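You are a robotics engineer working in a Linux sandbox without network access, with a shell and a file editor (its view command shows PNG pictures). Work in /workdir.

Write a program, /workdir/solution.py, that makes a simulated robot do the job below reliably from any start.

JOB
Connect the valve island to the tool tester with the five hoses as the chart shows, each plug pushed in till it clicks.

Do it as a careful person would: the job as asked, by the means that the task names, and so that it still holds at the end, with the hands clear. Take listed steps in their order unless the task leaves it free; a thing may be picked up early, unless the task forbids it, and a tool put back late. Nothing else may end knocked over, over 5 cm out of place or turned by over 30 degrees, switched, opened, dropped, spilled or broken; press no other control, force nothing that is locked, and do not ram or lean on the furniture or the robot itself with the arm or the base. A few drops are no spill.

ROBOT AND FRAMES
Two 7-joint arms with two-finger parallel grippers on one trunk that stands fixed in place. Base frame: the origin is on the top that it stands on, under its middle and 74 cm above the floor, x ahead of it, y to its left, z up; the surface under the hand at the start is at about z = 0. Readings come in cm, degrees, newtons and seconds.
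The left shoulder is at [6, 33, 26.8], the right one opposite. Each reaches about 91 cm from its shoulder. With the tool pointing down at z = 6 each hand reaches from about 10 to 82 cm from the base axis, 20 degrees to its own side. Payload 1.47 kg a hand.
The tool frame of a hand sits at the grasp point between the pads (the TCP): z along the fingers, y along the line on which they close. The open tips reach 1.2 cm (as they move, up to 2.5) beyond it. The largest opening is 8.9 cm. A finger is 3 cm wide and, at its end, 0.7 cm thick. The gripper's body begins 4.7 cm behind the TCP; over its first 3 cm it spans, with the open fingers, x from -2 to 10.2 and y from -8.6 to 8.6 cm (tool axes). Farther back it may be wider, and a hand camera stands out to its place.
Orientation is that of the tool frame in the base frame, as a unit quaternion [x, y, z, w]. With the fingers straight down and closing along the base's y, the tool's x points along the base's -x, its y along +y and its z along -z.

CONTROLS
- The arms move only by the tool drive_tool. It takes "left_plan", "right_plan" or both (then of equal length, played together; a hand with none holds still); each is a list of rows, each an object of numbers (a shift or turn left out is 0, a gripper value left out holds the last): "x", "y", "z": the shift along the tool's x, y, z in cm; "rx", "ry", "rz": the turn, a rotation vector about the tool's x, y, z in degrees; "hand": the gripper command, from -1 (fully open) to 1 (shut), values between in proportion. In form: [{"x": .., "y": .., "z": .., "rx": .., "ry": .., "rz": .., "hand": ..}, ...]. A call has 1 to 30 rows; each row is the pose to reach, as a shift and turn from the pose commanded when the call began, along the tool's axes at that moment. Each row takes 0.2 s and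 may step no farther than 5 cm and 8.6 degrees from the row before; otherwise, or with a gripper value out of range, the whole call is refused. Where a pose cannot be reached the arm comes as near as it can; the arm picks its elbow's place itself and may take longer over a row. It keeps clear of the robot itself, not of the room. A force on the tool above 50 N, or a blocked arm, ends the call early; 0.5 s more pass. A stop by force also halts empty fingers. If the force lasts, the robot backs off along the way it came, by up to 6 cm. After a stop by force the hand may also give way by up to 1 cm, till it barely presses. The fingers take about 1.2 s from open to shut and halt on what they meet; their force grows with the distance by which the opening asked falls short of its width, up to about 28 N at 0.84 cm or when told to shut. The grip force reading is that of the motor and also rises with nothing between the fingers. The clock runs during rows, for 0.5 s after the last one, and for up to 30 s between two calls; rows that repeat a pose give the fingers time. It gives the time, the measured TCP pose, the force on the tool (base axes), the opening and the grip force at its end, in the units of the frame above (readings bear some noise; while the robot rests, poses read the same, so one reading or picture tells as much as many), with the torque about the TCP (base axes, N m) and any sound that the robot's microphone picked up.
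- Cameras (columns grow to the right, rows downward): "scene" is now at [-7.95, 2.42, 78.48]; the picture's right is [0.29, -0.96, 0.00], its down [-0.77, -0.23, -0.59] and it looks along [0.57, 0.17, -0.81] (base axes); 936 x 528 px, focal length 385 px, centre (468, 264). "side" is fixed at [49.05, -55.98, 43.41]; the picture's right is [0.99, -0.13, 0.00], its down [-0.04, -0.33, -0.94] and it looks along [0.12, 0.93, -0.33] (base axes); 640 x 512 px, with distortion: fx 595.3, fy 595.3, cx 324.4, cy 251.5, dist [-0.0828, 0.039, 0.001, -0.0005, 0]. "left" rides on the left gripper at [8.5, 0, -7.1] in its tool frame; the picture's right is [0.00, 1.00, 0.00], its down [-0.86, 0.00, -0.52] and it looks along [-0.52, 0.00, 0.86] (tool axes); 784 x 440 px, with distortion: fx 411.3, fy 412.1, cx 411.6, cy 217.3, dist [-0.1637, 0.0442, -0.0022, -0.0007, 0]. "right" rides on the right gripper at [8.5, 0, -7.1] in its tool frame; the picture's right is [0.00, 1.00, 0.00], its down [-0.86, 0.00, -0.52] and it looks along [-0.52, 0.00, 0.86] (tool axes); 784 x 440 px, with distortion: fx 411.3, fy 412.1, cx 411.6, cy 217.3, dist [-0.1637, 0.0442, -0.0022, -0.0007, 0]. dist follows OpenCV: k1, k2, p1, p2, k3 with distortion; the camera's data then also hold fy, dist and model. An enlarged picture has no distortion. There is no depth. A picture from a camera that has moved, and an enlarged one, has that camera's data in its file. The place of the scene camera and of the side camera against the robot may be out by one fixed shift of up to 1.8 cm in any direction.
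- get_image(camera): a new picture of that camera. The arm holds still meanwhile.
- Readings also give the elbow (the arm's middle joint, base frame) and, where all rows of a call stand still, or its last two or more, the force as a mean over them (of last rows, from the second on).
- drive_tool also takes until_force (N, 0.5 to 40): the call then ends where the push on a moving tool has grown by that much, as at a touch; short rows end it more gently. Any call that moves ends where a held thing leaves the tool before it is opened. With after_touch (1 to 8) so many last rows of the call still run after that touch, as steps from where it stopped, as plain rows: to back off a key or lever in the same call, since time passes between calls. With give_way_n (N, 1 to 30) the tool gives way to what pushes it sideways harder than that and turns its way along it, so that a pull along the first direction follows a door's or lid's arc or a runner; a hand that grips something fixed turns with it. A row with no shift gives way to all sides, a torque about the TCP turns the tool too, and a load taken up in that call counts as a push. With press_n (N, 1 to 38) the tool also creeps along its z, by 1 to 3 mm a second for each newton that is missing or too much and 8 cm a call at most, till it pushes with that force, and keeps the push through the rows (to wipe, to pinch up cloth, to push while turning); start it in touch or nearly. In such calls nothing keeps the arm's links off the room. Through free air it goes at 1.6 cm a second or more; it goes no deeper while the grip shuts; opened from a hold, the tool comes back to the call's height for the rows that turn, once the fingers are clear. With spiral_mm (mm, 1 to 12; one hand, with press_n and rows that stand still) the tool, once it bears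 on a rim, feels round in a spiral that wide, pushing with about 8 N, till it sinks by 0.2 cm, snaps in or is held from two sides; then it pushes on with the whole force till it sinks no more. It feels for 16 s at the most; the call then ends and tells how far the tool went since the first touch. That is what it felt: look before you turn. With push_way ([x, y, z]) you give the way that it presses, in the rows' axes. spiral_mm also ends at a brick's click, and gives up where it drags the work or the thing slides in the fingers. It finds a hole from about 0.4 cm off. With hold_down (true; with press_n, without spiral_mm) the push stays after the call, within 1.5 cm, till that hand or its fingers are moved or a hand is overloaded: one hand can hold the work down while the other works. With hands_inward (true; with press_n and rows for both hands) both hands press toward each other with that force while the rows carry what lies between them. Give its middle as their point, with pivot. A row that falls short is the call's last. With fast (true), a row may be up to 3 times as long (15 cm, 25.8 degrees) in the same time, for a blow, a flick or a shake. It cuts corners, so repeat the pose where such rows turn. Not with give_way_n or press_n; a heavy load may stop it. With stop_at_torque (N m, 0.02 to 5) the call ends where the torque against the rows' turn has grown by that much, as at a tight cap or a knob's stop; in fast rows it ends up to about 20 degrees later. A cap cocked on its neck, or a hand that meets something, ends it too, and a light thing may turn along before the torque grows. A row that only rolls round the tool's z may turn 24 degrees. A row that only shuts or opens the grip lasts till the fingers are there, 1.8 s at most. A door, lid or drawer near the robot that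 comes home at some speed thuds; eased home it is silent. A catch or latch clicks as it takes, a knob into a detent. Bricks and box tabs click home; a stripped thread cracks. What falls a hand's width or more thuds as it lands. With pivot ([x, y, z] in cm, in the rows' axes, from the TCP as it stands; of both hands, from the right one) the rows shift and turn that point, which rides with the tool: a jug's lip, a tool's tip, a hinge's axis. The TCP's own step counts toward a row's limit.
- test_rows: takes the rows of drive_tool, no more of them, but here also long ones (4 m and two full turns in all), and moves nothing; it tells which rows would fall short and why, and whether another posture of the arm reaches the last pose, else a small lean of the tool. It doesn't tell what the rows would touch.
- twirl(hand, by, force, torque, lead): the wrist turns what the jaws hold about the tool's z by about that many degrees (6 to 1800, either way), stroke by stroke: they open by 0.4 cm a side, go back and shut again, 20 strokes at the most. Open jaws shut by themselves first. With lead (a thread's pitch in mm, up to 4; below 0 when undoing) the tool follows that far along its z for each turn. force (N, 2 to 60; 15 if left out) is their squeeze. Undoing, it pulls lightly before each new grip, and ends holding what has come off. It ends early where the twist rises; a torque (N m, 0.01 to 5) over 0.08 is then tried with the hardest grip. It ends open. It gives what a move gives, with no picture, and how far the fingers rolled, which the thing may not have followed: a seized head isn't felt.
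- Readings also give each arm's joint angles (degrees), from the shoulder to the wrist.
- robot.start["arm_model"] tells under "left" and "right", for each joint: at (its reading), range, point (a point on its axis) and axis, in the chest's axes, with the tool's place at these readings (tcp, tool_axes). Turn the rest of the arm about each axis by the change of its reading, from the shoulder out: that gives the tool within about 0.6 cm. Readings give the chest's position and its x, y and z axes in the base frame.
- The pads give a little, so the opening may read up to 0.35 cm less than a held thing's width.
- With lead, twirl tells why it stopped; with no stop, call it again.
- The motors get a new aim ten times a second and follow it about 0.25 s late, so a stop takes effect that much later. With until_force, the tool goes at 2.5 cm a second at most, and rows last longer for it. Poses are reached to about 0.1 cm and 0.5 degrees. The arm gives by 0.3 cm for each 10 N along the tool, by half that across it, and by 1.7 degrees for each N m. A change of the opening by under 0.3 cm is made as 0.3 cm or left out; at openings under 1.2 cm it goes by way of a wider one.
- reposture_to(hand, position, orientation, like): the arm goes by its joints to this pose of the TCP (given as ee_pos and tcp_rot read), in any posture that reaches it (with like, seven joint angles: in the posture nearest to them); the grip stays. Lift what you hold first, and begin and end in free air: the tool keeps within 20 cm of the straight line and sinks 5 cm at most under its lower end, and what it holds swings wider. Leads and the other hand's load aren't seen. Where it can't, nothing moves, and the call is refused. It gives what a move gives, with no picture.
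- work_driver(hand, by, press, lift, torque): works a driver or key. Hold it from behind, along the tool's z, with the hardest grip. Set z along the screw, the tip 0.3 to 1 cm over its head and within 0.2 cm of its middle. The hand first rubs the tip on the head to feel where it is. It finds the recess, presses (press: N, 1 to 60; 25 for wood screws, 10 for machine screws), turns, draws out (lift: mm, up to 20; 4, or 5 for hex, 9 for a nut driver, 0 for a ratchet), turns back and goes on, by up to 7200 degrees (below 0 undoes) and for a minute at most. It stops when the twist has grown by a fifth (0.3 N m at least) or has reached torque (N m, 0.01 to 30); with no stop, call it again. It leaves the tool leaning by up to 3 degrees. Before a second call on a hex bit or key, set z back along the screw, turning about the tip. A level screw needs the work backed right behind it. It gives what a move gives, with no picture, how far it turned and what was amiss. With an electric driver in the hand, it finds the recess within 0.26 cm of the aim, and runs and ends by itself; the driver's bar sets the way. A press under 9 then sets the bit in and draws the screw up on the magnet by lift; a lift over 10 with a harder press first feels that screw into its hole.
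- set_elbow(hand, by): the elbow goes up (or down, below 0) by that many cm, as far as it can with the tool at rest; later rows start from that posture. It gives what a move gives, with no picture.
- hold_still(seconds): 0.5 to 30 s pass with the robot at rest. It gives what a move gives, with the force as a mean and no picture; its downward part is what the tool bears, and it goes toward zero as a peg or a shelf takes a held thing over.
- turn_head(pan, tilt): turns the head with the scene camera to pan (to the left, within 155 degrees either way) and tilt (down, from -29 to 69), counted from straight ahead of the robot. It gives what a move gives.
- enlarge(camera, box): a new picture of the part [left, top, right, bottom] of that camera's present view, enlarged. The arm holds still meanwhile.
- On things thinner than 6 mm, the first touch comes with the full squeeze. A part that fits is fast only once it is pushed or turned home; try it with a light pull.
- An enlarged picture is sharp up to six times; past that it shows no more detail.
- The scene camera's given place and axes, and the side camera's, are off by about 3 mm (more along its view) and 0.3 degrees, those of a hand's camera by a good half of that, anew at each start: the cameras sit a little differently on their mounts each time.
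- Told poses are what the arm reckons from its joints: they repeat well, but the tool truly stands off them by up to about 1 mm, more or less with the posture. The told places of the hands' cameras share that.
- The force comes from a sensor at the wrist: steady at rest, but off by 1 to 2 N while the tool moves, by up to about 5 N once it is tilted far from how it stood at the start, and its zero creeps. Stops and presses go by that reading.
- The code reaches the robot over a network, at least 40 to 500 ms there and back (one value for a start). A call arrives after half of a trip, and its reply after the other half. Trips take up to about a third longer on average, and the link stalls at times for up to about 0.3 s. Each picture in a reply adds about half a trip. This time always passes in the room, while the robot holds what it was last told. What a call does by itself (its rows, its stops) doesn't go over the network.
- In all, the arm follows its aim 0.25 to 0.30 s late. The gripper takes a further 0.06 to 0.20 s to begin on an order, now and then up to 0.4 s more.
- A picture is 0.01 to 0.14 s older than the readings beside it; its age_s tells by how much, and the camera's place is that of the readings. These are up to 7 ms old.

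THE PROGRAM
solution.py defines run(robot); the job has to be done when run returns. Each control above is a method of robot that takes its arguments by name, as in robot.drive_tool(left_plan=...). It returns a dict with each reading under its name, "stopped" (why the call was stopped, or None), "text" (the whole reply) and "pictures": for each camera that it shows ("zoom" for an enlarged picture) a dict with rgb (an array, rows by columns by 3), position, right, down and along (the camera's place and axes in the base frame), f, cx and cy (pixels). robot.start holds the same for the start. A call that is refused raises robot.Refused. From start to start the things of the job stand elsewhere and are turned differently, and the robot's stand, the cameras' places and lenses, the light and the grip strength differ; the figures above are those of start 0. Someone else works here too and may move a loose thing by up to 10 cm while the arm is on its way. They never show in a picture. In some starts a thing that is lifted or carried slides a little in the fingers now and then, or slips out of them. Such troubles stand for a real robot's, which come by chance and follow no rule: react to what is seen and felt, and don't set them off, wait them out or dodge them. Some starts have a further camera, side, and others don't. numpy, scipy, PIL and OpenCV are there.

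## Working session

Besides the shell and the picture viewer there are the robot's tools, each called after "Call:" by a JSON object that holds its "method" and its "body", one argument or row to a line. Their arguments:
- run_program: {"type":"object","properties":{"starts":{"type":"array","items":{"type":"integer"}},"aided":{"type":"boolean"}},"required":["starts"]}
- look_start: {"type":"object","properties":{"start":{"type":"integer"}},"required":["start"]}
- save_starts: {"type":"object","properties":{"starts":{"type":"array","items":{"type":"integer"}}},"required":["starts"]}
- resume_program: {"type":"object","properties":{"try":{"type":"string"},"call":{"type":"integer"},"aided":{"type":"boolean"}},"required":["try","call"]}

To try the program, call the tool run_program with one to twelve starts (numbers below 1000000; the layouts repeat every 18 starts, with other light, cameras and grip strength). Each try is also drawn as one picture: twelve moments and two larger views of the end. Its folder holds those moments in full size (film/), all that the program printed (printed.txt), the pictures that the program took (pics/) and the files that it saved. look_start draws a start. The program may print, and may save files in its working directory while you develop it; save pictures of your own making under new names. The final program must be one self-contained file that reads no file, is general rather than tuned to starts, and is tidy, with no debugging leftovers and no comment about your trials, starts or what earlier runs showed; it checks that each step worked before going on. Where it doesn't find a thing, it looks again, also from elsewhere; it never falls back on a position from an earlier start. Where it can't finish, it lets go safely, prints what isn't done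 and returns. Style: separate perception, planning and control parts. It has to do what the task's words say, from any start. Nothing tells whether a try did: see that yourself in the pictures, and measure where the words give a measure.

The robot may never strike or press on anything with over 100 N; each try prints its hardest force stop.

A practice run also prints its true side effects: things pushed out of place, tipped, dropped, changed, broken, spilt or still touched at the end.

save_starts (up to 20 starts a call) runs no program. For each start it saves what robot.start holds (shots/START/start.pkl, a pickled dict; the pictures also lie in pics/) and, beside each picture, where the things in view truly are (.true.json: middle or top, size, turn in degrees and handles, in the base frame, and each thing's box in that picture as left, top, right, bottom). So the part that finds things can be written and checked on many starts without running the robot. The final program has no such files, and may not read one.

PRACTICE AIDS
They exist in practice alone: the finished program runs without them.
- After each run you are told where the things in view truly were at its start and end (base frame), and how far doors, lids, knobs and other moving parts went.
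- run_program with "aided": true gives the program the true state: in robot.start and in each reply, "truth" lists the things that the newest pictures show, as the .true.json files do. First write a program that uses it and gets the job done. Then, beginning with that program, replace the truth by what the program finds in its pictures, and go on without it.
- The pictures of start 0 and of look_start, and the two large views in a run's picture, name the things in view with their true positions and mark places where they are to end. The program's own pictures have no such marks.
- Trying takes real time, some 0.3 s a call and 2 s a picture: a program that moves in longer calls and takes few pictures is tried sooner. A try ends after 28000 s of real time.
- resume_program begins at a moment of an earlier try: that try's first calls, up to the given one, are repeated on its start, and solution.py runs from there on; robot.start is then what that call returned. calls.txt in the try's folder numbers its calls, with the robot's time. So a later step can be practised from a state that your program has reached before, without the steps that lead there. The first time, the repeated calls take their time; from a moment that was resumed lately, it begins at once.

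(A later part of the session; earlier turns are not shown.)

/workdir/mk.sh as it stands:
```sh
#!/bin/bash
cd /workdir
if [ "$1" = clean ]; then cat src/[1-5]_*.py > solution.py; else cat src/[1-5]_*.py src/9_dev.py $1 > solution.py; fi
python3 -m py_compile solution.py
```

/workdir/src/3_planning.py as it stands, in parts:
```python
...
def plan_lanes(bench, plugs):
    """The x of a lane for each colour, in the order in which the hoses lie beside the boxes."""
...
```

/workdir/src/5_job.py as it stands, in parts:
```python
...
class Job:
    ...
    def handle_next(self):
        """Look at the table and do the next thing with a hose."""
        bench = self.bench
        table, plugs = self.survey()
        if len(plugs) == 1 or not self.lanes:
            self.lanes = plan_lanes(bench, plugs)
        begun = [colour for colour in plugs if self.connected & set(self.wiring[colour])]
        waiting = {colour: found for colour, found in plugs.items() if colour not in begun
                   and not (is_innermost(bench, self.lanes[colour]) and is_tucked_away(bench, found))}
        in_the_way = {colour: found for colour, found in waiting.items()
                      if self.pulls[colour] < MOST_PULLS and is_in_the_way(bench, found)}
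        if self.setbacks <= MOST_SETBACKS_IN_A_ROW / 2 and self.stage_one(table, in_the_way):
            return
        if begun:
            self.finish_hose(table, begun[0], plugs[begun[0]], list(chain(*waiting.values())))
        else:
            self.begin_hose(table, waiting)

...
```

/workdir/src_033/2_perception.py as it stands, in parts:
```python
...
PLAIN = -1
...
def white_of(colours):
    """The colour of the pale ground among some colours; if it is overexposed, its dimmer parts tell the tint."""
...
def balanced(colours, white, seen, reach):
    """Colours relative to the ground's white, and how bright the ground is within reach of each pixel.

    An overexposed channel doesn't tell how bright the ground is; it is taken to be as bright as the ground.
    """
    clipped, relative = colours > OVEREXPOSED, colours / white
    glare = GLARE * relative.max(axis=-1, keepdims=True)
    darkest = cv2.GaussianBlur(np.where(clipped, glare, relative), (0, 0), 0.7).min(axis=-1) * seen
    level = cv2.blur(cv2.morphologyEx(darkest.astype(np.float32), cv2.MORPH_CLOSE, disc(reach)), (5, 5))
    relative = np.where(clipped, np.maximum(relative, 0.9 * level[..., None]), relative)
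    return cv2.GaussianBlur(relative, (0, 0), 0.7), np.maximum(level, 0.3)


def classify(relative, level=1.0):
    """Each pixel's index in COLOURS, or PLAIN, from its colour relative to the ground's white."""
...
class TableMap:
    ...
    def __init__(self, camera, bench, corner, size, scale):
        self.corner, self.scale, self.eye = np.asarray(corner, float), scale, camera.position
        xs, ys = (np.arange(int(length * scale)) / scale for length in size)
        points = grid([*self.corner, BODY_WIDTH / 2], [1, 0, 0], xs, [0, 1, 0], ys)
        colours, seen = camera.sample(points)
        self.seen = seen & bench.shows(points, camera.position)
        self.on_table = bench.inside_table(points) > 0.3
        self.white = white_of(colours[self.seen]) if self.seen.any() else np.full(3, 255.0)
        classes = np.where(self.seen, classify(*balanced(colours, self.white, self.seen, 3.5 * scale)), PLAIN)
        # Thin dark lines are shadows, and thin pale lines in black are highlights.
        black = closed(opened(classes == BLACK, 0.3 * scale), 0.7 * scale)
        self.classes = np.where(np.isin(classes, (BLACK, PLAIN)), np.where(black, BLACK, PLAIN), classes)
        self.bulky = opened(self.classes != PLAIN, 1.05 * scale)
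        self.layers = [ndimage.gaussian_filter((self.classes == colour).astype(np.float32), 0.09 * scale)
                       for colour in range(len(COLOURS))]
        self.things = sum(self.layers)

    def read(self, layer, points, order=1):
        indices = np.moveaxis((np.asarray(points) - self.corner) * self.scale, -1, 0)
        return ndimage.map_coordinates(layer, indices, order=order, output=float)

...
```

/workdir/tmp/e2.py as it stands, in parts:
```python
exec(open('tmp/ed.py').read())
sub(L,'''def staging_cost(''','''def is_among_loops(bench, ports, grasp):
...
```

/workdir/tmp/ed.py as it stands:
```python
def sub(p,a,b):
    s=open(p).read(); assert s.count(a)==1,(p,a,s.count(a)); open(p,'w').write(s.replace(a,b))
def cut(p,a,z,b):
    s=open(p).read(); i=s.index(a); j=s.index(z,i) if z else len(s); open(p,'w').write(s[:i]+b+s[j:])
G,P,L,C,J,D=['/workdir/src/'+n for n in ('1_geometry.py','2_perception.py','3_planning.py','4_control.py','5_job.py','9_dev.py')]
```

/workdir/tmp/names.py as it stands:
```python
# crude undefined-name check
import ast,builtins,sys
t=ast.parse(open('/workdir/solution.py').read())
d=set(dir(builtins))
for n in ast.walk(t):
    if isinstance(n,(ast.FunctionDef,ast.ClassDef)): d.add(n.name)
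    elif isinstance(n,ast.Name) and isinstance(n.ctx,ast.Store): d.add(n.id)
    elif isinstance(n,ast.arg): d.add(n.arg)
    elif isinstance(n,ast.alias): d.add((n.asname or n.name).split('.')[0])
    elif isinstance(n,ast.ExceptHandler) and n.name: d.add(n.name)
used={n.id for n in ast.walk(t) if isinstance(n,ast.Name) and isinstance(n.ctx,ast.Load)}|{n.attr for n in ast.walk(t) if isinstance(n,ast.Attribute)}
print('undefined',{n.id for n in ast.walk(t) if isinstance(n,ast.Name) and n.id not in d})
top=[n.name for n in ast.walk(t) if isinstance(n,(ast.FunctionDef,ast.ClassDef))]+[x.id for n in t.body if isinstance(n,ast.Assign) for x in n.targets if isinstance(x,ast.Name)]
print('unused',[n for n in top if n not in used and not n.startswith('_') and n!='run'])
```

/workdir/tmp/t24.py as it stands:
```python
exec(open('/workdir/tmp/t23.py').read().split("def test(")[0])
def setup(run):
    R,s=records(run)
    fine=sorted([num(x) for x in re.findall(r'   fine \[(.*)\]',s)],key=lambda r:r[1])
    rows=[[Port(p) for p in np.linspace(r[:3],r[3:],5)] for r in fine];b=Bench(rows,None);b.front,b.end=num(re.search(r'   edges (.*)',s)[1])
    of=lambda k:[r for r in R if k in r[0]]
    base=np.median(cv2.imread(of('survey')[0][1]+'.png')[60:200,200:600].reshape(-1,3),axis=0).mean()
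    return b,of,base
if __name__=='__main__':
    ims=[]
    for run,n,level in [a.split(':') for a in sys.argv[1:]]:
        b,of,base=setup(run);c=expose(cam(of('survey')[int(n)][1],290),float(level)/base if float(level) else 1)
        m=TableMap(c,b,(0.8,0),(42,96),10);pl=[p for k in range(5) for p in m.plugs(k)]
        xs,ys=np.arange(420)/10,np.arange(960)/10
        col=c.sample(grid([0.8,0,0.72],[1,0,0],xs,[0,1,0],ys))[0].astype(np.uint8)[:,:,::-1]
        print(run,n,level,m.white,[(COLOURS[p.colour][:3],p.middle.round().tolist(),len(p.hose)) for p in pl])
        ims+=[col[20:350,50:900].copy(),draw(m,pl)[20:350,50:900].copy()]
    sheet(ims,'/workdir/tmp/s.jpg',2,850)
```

View /workdir/tmp/s.jpg

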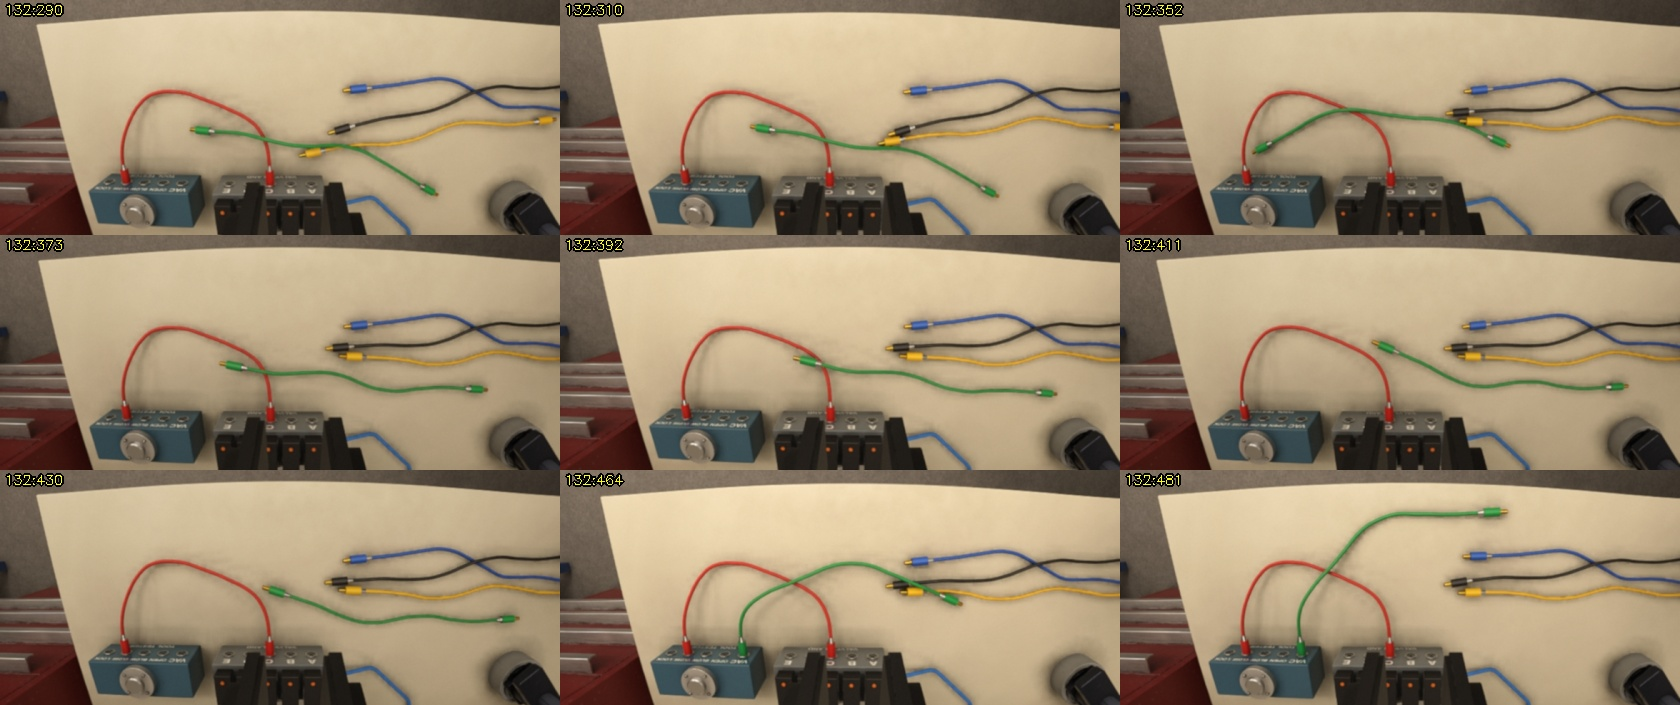

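```bash
cd /workdir && for r in 034_start132 033_start129 033_start152; do echo == $r; grep -B18 -m1 -E "pushed False 0\.[3-9]" runs/$r/log.txt | sed -E 's/^[0-9]+ [0-9.]+ //; s/ q .*snap.*/ SNAP/; s/ q \[.*//; s/<[a-z_<]*//; s/ +/ /g' | cut -c1-100; done
```

```text
== 034_start132
nudge p [10.66 66.2 6.29] h0 F [-0.14 0.42 0.4 ] w 1.43 q 
nudge p [10.37 66.23 6.25] h0 F [0.14 0.57 0.4 ] w 1.43 q 
nudge p [10.09 66.25 6.34] h0 F [0.42 0.42 0. ] w 1.43 q 
nudge p [ 9.94 66.21 6.45] h0 F [ 3.68 -0.42 3.1 ] w 1.43 q 
nudge p [ 9.83 66.2 6.47] h-0 F [ 6.72 -0.21 2.7 ] w 1.43 q 
nudge p [ 9.78 66.18 6.48] h-0 F [10.04 0.85 2.1 ] w 1.43 q 
nudge p [ 9.74 66.16 6.48] h-1 F [13.51 1.48 1.6 ] w 1.43 q 
nudge p [ 9.7 66.14 6.49] h-1 F [17.47 1.48 1.1 ] w 1.43 q 
nudge p [ 9.65 66.15 6.5 ] h-1 F [20.51 1.13 2.6 ] w 1.43 q 
nudge p [ 9.62 66.14 6.51] h-1 F [25.03 0.99 2.1 ] w 1.43 q 
nudge p [ 9.61 66.12 6.53] h-1 F [28.14 1.13 1.8 ] w 1.43 q 
nudge p [ 9.11 66.11 6.55] h-1 F [28.14 1.13 -0.1 ] w 1.43 q 
nudge p [ 9.07 66.11 6.54] h-1 F [30.62 0.64 3.6 ] w 1.43 q 
nudge p [ 8.97 66.09 6.55] h-1 F [33.87 1.91 2.6 ] w 1.43 q 
nudge p [ 9.04 66.16 6.47] h-0 F [ 9.12 -1.77 1.6 ] w 1.43 q 
nudge p [ 9.06 66.18 6.45] h0 F [ 1.84 -1.98 1.2 ] w 1.43 q 
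nudge p [ 9.06 66.18 6.44] h0 F [ 0. -1.98 -1.2 ] w 1.43 q 
nudge p [ 9.05 66.17 6.45] h0 F [ 0.28 0.14 -2.6 ] w 1.43 q 
 pushed False 0.89 [-1.53 -0.04 0.16]
== 033_start129
nudge p [10.25 80.12 5.95] h2 F [ 3.32 2.9 -2.1 ] w 1.4 q 
nudge p [10.23 80.11 5.91] h2 F [ 4.31 1.48 -1.6 ] w 1.4 q 
nudge p [10.13 80.15 5.84] h2 F [ 7.28 3.89 -3.2 ] w 1.4 q 
nudge p [ 9.92 80.18 5.78] h2 F [ 5.87 -0.21 -0.6 ] w 1.4 q 
nudge p [ 9.85 80.18 5.8 ] h2 F [ 8.84 1.06 -0.1 ] w 1.4 q 
nudge p [ 9.62 80.17 5.81] h2 F [ 9.48 0.71 -0.5 ] w 1.4 q 
nudge p [ 9.61 80.16 5.81] h2 F [12.59 -0.85 1.3 ] w 1.4 q 
nudge p [ 9.6 80.14 5.83] h2 F [16.48 0.49 0.9 ] w 1.4 q 
nudge p [ 9.59 80.13 5.83] h1 F [19.02 1.63 0.4 ] w 1.4 q 
nudge p [ 9.57 80.12 5.81] h1 F [22.13 0.07 2. ] w 1.4 q 
nudge p [ 9.56 80.1 5.82] h1 F [26.3 1.84 0.9 ] w 1.4 q 
nudge p [ 9.55 80.09 5.83] h1 F [28.71 2.12 0.8 ] w 1.4 q 
nudge p [ 9.54 80.08 5.83] h1 F [31.82 0.28 2.3 ] w 1.4 q 
nudge p [ 9.54 80.09 5.84] h0 F [35. 2.76 1.3 ] w 1.4 q 
nudge p [ 9.57 80.18 5.79] h2 F [14.78 -4.6 1.1 ] w 1.4 q 
nudge p [ 9.58 80.21 5.76] h2 F [ 5.52 -2.97 -1.3 ] w 1.4 q 
nudge p [ 9.61 80.22 5.75] h3 F [ 1.98 -4.24 -0.5 ] w 1.4 q 
nudge p [ 9.61 80.22 5.75] h3 F [ 1.91 -1.77 -1.5 ] w 1.4 q 
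 pushed False 0.64 [-1.07 0.1 -0.2 ]
== 033_start152
nudge p [11.01 54.06 6.01] h0 F [0.21 0.64 0. ] w 1.4 q 
nudge p [10.77 54.07 5.99] h0 F [ 0.28 0.71 -0.1 ] w 1.4 q 
nudge p [10.44 54.03 5.99] h-0 F [ 0.35 0.64 -0.3 ] w 1.4 q 
nudge p [10.2 54.02 5.99] h-0 F [ 0.21 0.78 -0.3 ] w 1.4 q 
nudge p [ 9.98 54.1 5.85] h-0 F [ 4.45 2.47 -3.3 ] w 1.4 q 
nudge p [ 9.87 54.08 5.89] h-0 F [ 7.28 3.18 -3.9 ] w 1.4 q 
nudge p [ 9.81 54.08 5.89] h-0 F [9.76 0.28 3.6 ] w 1.4 q 
nudge p [ 9.64 54.1 5.91] h-0 F [10.04 1.7 -2. ] w 1.4 q 
nudge p [ 9.63 54.09 5.92] h-0 F [14.64 0.92 -0.9 ] w 1.4 q 
nudge p [ 9.6 54.08 5.94] h-1 F [19.23 0. 0.1 ] w 1.4 q 
nudge p [ 9.54 54.06 5.97] h-1 F [22.77 0.57 -0.9 ] w 1.4 q 
nudge p [ 9.45 54.03 5.97] h-1 F [26.66 0.78 -0.1 ] w 1.4 q 
nudge p [ 9.4 54.02 5.98] h-1 F [29.84 0.42 1. ] w 1.4 q 
nudge p [ 9.26 54.02 5.98] h-1 F [32.17 0.92 -0.3 ] w 1.4 q 
nudge p [ 8.99 54.04 5.99] h-1 F [33.38 0. -0.2 ] w 1.4 q 
nudge p [ 9.01 54.09 5.94] h-0 F [ 5.3 -0.07 3.5 ] w 1.4 q 
nudge p [ 9.02 54.11 5.92] h-0 F [ 1.7 -0.99 2.7 ] w 1.4 q 
nudge p [ 9.04 54.1 5.91] h-0 F [0.28 0.71 0. ] w 1.4 q 
 pushed False 0.92 [-1.49 0.02 -0.11]
```

```bash
cd /workdir && sed -n '/^def refine_port_row/,/^def lettering/p' src/2_perception.py; grep -h "   fine" runs/03[23]*/log.txt | sed 's/   fine //' | awk '{print}' | head -28 | paste - -
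```

```text
def refine_port_row(cameras, row):
    """The row's ports as two close views show them, or None."""
    places = []
    for x, y, z in row:
        xs = x + np.arange(-1.2, 1.21, 0.1)
        ys, zs = y + np.arange(-2.4, 2.41, 0.05), z + np.arange(-2.7, 2.71, 0.05)
        volume = ring_volume(cameras, xs, ys, zs)
        if volume.max() < 0.35:
            return None
        i, k, j = ndimage.center_of_mass(np.maximum(volume - 0.9 * volume.max(), 0))
        places.append([xs[0] + 0.1 * i, ys[0] + 0.05 * j, zs[0] + 0.05 * k])
    places, order = np.array(places), np.arange(len(row))
    slope, start = np.polyfit(order, places, 1)
    line = start + np.outer(order, slope)
    line[:, 2] = places[:, 2].mean()
    return line if np.abs(line - places).max() < 0.4 else None


def lettering(patch):
[ 6.8  66.29  4.16  6.77 80.66  4.16]	[ 6.67 43.24  4.11  6.69 57.7   4.11]
[ 7.01 66.39  4.27  6.99 80.63  4.27]	[ 6.86 43.33  4.18  6.89 57.71  4.18]
[ 6.81 66.22  4.19  6.77 80.65  4.19]	[ 6.8  43.23  4.19  6.77 57.68  4.19]
[ 6.73 66.38  4.34  6.72 80.69  4.34]	[ 6.74 43.37  4.35  6.81 57.69  4.35]
[ 6.75 66.32  4.27  6.77 80.67  4.27]	[ 6.8  43.31  4.32  6.85 57.63  4.32]
[ 6.62 66.35  4.33  6.67 80.72  4.33]	[ 6.89 43.38  4.36  6.8  57.7   4.36]
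[ 6.79 66.37  4.37  6.86 80.64  4.37]	[ 6.81 43.36  4.34  6.93 57.67  4.34]
[ 6.61 71.3   4.2   6.66 85.66  4.2 ]	[ 6.68 48.34  4.27  6.73 62.66  4.27]
[ 6.81 66.29  4.27  6.76 80.65  4.27]	[ 6.66 43.21  4.17  6.65 57.72  4.17]
[ 6.89 66.4   4.21  6.95 80.65  4.21]	[ 6.77 43.34  4.17  6.98 57.69  4.17]
[ 6.91 66.23  4.28  6.98 80.56  4.28]	[ 6.73 43.22  4.21  6.84 57.64  4.21]
[ 6.78 66.29  4.19  6.77 80.67  4.19]	[ 6.73 43.24  4.13  6.71 57.72  4.13]
[ 6.77 66.36  4.26  6.75 80.72  4.26]	[ 6.71 43.34  4.25  6.84 57.72  4.25]
[ 6.81 66.33  4.32  6.83 80.67  4.32]	[ 6.82 43.33  4.29  6.83 57.69  4.29]
```

```bash
cd /workdir && cat > tmp/e1.py <<'EOF'
exec(open('tmp/ed.py').read())
sub(J,'self.lanes = plan_lanes(bench, plugs)','self.lanes.update(plan_lanes(bench, plugs))')
sub(P,'''        self.white = white_of(colours[self.seen]) if self.seen.any() else np.full(3, 255.0)
        classes = np.where(self.seen, classify(*balanced(colours, self.white, self.seen, 3.5 * scale)), PLAIN)''','''        white = white_of(colours[self.seen] if self.seen.any() else colours)
        classes = np.where(self.seen, classify(*balanced(colours, white, self.seen, 3.5 * scale)), PLAIN)''')
sub(P,'''    An overexposed channel doesn't tell how bright the ground is; it is taken to be as bright as the ground.
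''','''    An overexposed channel is left out of that level, and is then taken to be nearly as bright as the ground.
''')
EOF
python3 tmp/e1.py; sed -i 's/,m.white,/,/' tmp/t24.py; ./mk.sh && python3 tmp/names.py; awk 'length>120{print FILENAME":"FNR": "length}' src/[1-5]*.py; rm -rf src_035; cp -r src src_035
```

```text
undefined set()
unused []
```

```bash
cd /workdir && ls && cat mk.sh && ./mk.sh clean && wc -l solution.py && python3 tmp/names.py; sed -n 1,200p solution.py
```

```text
__pycache__
mk.sh
pics
runs
shots
solution.py
src
src_019
src_023
src_026
src_028
src_029
src_033
src_035
start0
tmp
#!/bin/bash
cd /workdir
if [ "$1" = clean ]; then cat src/[1-5]_*.py > solution.py; else cat src/[1-5]_*.py src/9_dev.py $1 > solution.py; fi
python3 -m py_compile solution.py
1747 solution.py
undefined set()
unused []
"""Connect the valve island to the tool tester with five hoses, as the chart shows.

The left arm does the work and its hand camera does the looking. It finds the ports and reads
their labels and the chart, draws the hoses aside into lanes, so that no finished loop comes to
lie on a loose hose, and then pushes each hose's plugs into their ports till they click.

Lengths are in cm, angles in degrees and forces in newtons. Places are given in the bench frame:
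the base frame turned about z, so that x points out of the ports and y along their row.
"""
from collections import Counter
from contextlib import suppress
from copy import copy
from dataclasses import dataclass, field, replace
from itertools import chain

import cv2
import numpy as np
from scipy import ndimage
from scipy.optimize import linear_sum_assignment
from scipy.spatial.transform import Rotation

# The parts.
HOSE_COUNT = 5
HOSE_LENGTH = 47.0          # between the middles of its plugs
HOSE_WIDTH = 0.6
NIPPLE_LENGTH = 1.3
NIPPLE_WIDTH = 0.7
BODY_LENGTH = 2.7
BODY_WIDTH = 1.44
RING_RADII = (0.73, 1.0)    # the steel ring round a port
RING_HEIGHT = 0.3
HOLE_RADIUS = 0.37

# The hand.
FULL_OPENING = 8.9
FINGER_END = 2.5            # how far nearly shut fingers reach beyond the TCP
FINGER_HALF_WIDTH = 1.5
FINGER_THICKNESS = 0.7
CAMERA_PLACE = np.array([8.5, 0.0, -7.1])
CAMERA_TILT = 31.1

UP = np.array([0.0, 0.0, 1.0])


# ----------------------------------------------------------------------------------------------
# Geometry
# ----------------------------------------------------------------------------------------------

def turn_about_z(angle):
    return Rotation.from_euler("z", angle, degrees=True).as_matrix()


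def direction_of(heading):
    return np.array([np.cos(np.radians(heading)), np.sin(np.radians(heading))])


def heading_of(direction):
    return float(np.degrees(np.arctan2(direction[1], direction[0])))


def wrapped(angle):
    return (angle + 180.0) % 360.0 - 180.0


def tool_axes(heading, lean=0.0, roll=0.0):
    """Fingers down with the camera toward heading; the wrist leans that way and rolls about it."""
    turn = Rotation.from_euler("ZXY", [heading, roll, lean], degrees=True)
    return turn.as_matrix() @ np.diag([1.0, -1.0, -1.0])


@dataclass
class Pose:
    position: np.ndarray
    axes: np.ndarray

    @classmethod
    def placing(cls, tool_point, place, axes):
        """The pose with these axes that brings a point of the tool to a place."""
        return cls(np.asarray(place, float) - axes @ tool_point, axes)

    @classmethod
    def viewing(cls, place, tilt, heading=0.0):
        """The pose that has the hand camera at a place, looking tilt off the vertical."""
        return cls.placing(CAMERA_PLACE, place, tool_axes(heading, tilt - CAMERA_TILT))

    def shifted(self, shift):
        return Pose(self.position + shift, self.axes)

    def backed(self, distance):
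        """The pose drawn back along the fingers."""
        return self.shifted(-distance * self.axes[:, 2])

    def apply(self, tool_points):
        return self.position + np.asarray(tool_points) @ self.axes.T


def waypoints(start, poses, step, turn_step):
    """Poses at most a step and a turn apart, on straight lines from a start through some poses."""
    path = []
    for last, pose in zip([start, *poses], poses):
        shift = pose.position - last.position
        turn = Rotation.from_matrix(pose.axes @ last.axes.T).as_rotvec()
        count = int(np.ceil(max(np.linalg.norm(shift) / step, np.degrees(np.linalg.norm(turn)) / turn_step, 1)))
        path += [Pose(last.position + shift * part, Rotation.from_rotvec(turn * part).as_matrix() @ last.axes)
                 for part in np.arange(1, count + 1) / count]
    return path


class Camera:
    """A picture with the place and the lens that it was taken with."""

    def __init__(self, picture, frame, shift=0.0):
        self.rgb = np.asarray(picture["rgb"], np.float32)
        self.position = np.asarray(picture["position"], float) @ frame + shift
        self.axes = np.array([picture["right"], picture["down"], picture["along"]], float) @ frame
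        self.focal = np.array([picture["f"], picture.get("fy", picture["f"])], float)
        self.centre = np.array([picture["cx"], picture["cy"]], float)
        self.lens = np.asarray(picture.get("dist", np.zeros(5)), float)
        self.free_rows = self.rgb.shape[0]

    def project(self, points):
        """The pixels of points; those far outside the view come out negative."""
        local = (np.asarray(points) - self.position) @ self.axes.T
        depth = np.maximum(local[..., 2], 1e-3)
        x, y = local[..., 0] / depth, local[..., 1] / depth
        outside = x * x + y * y > 2.5
        x, y = np.where(outside, 0.0, x), np.where(outside, 0.0, y)
        r2 = x * x + y * y
        k1, k2, p1, p2, k3 = self.lens
        radial = 1 + r2 * (k1 + r2 * (k2 + r2 * k3))
        bent = np.stack([x * radial + 2 * p1 * x * y + p2 * (r2 + 2 * x * x),
                         y * radial + 2 * p2 * x * y + p1 * (r2 + 2 * y * y)], axis=-1)
        return np.where(outside[..., None], -100.0, bent * self.focal + self.centre)

    def sample(self, points):
        """The colours seen at a grid of points, and which of the points are in free view."""
        pixels = self.project(points).astype(np.float32)
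        colours = cv2.remap(self.rgb, pixels, None, cv2.INTER_LINEAR, borderMode=cv2.BORDER_REPLICATE)
        limits = (self.rgb.shape[1] - 1, self.free_rows - 1)
        return colours, np.all((pixels >= 0) & (pixels <= limits), axis=-1)


def grid(origin, row_axis, rows, column_axis, columns):
    """Points on a plane, as an array of rows by columns by 3."""
    return (np.asarray(origin, float) + np.multiply.outer(rows, row_axis)[:, None]
            + np.multiply.outer(columns, column_axis)[None])


class ArmModel:
    """The kinematics of one arm, in the base frame."""

    def __init__(self, model, chest):
        self.home = np.array(model["at"], float)
        self.limits = np.array(model["range"], float)
        self.points = np.array(model["point"], float) + chest
        self.axes = np.array(model["axis"], float)
        self.axes /= np.linalg.norm(self.axes, axis=1, keepdims=True)
        self.tool = Pose(np.array(model["tcp"], float) + chest,
                         Rotation.from_matrix(np.array(model["tool_axes"]).T).as_matrix())

    def chain(self, joints):
        """The joints' points and axes, and the tool's pose."""
        turns = Rotation.from_rotvec(self.axes * np.radians(joints - self.home)[:, None]).as_matrix()
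        rotation, shift, points, axes = np.eye(3), np.zeros(3), [], []
        for point, axis, turn in zip(self.points, self.axes, turns):
            points.append(rotation @ point + shift)
            axes.append(rotation @ axis)
            shift = shift + rotation @ (point - turn @ point)
            rotation = rotation @ turn
        tool = Pose(rotation @ self.tool.position + shift, rotation @ self.tool.axes)
        return np.array(points), np.array(axes), tool

    def swivel(self, joints):
        """How far the elbow is swung to the right about the line from shoulder to wrist."""
        shoulder, elbow, wrist = self.chain(joints)[0][[1, 3, 5]]
        line = (wrist - shoulder) / np.linalg.norm(wrist - shoulder)
        top = UP - line * line[2]
        return np.degrees(np.arctan2((elbow - shoulder) @ np.cross(line, top), (elbow - shoulder) @ top))

    def solve(self, pose, swivel, joints):
        """The joint angles near the given ones that reach a pose with that swivel, or None."""
        joints = np.array(joints, float)
        for _ in range(60):
            points, axes, tool = self.chain(joints)
            present = self.swivel(joints)
            error = np.r_[pose.position - tool.position,
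                          30 * Rotation.from_matrix(pose.axes @ tool.axes.T).as_rotvec(),
                          20 * np.radians(wrapped(swivel - present))]
            if np.abs(error).max() < 0.05:
                return wrapped(joints)
            jacobian = np.zeros((7, 7))
            jacobian[:3] = np.cross(axes, tool.position - points).T
            jacobian[3:6] = 30 * axes.T
            for joint in range(4):
                jacobian[6, joint] = 2000 * (self.swivel(joints + 0.01 * np.eye(7)[joint]) - present)
            step = np.degrees(np.linalg.solve(jacobian.T @ jacobian + np.eye(7), jacobian.T @ error))
            joints += step * min(1.0, 15 / np.abs(step).max())
        return None
```

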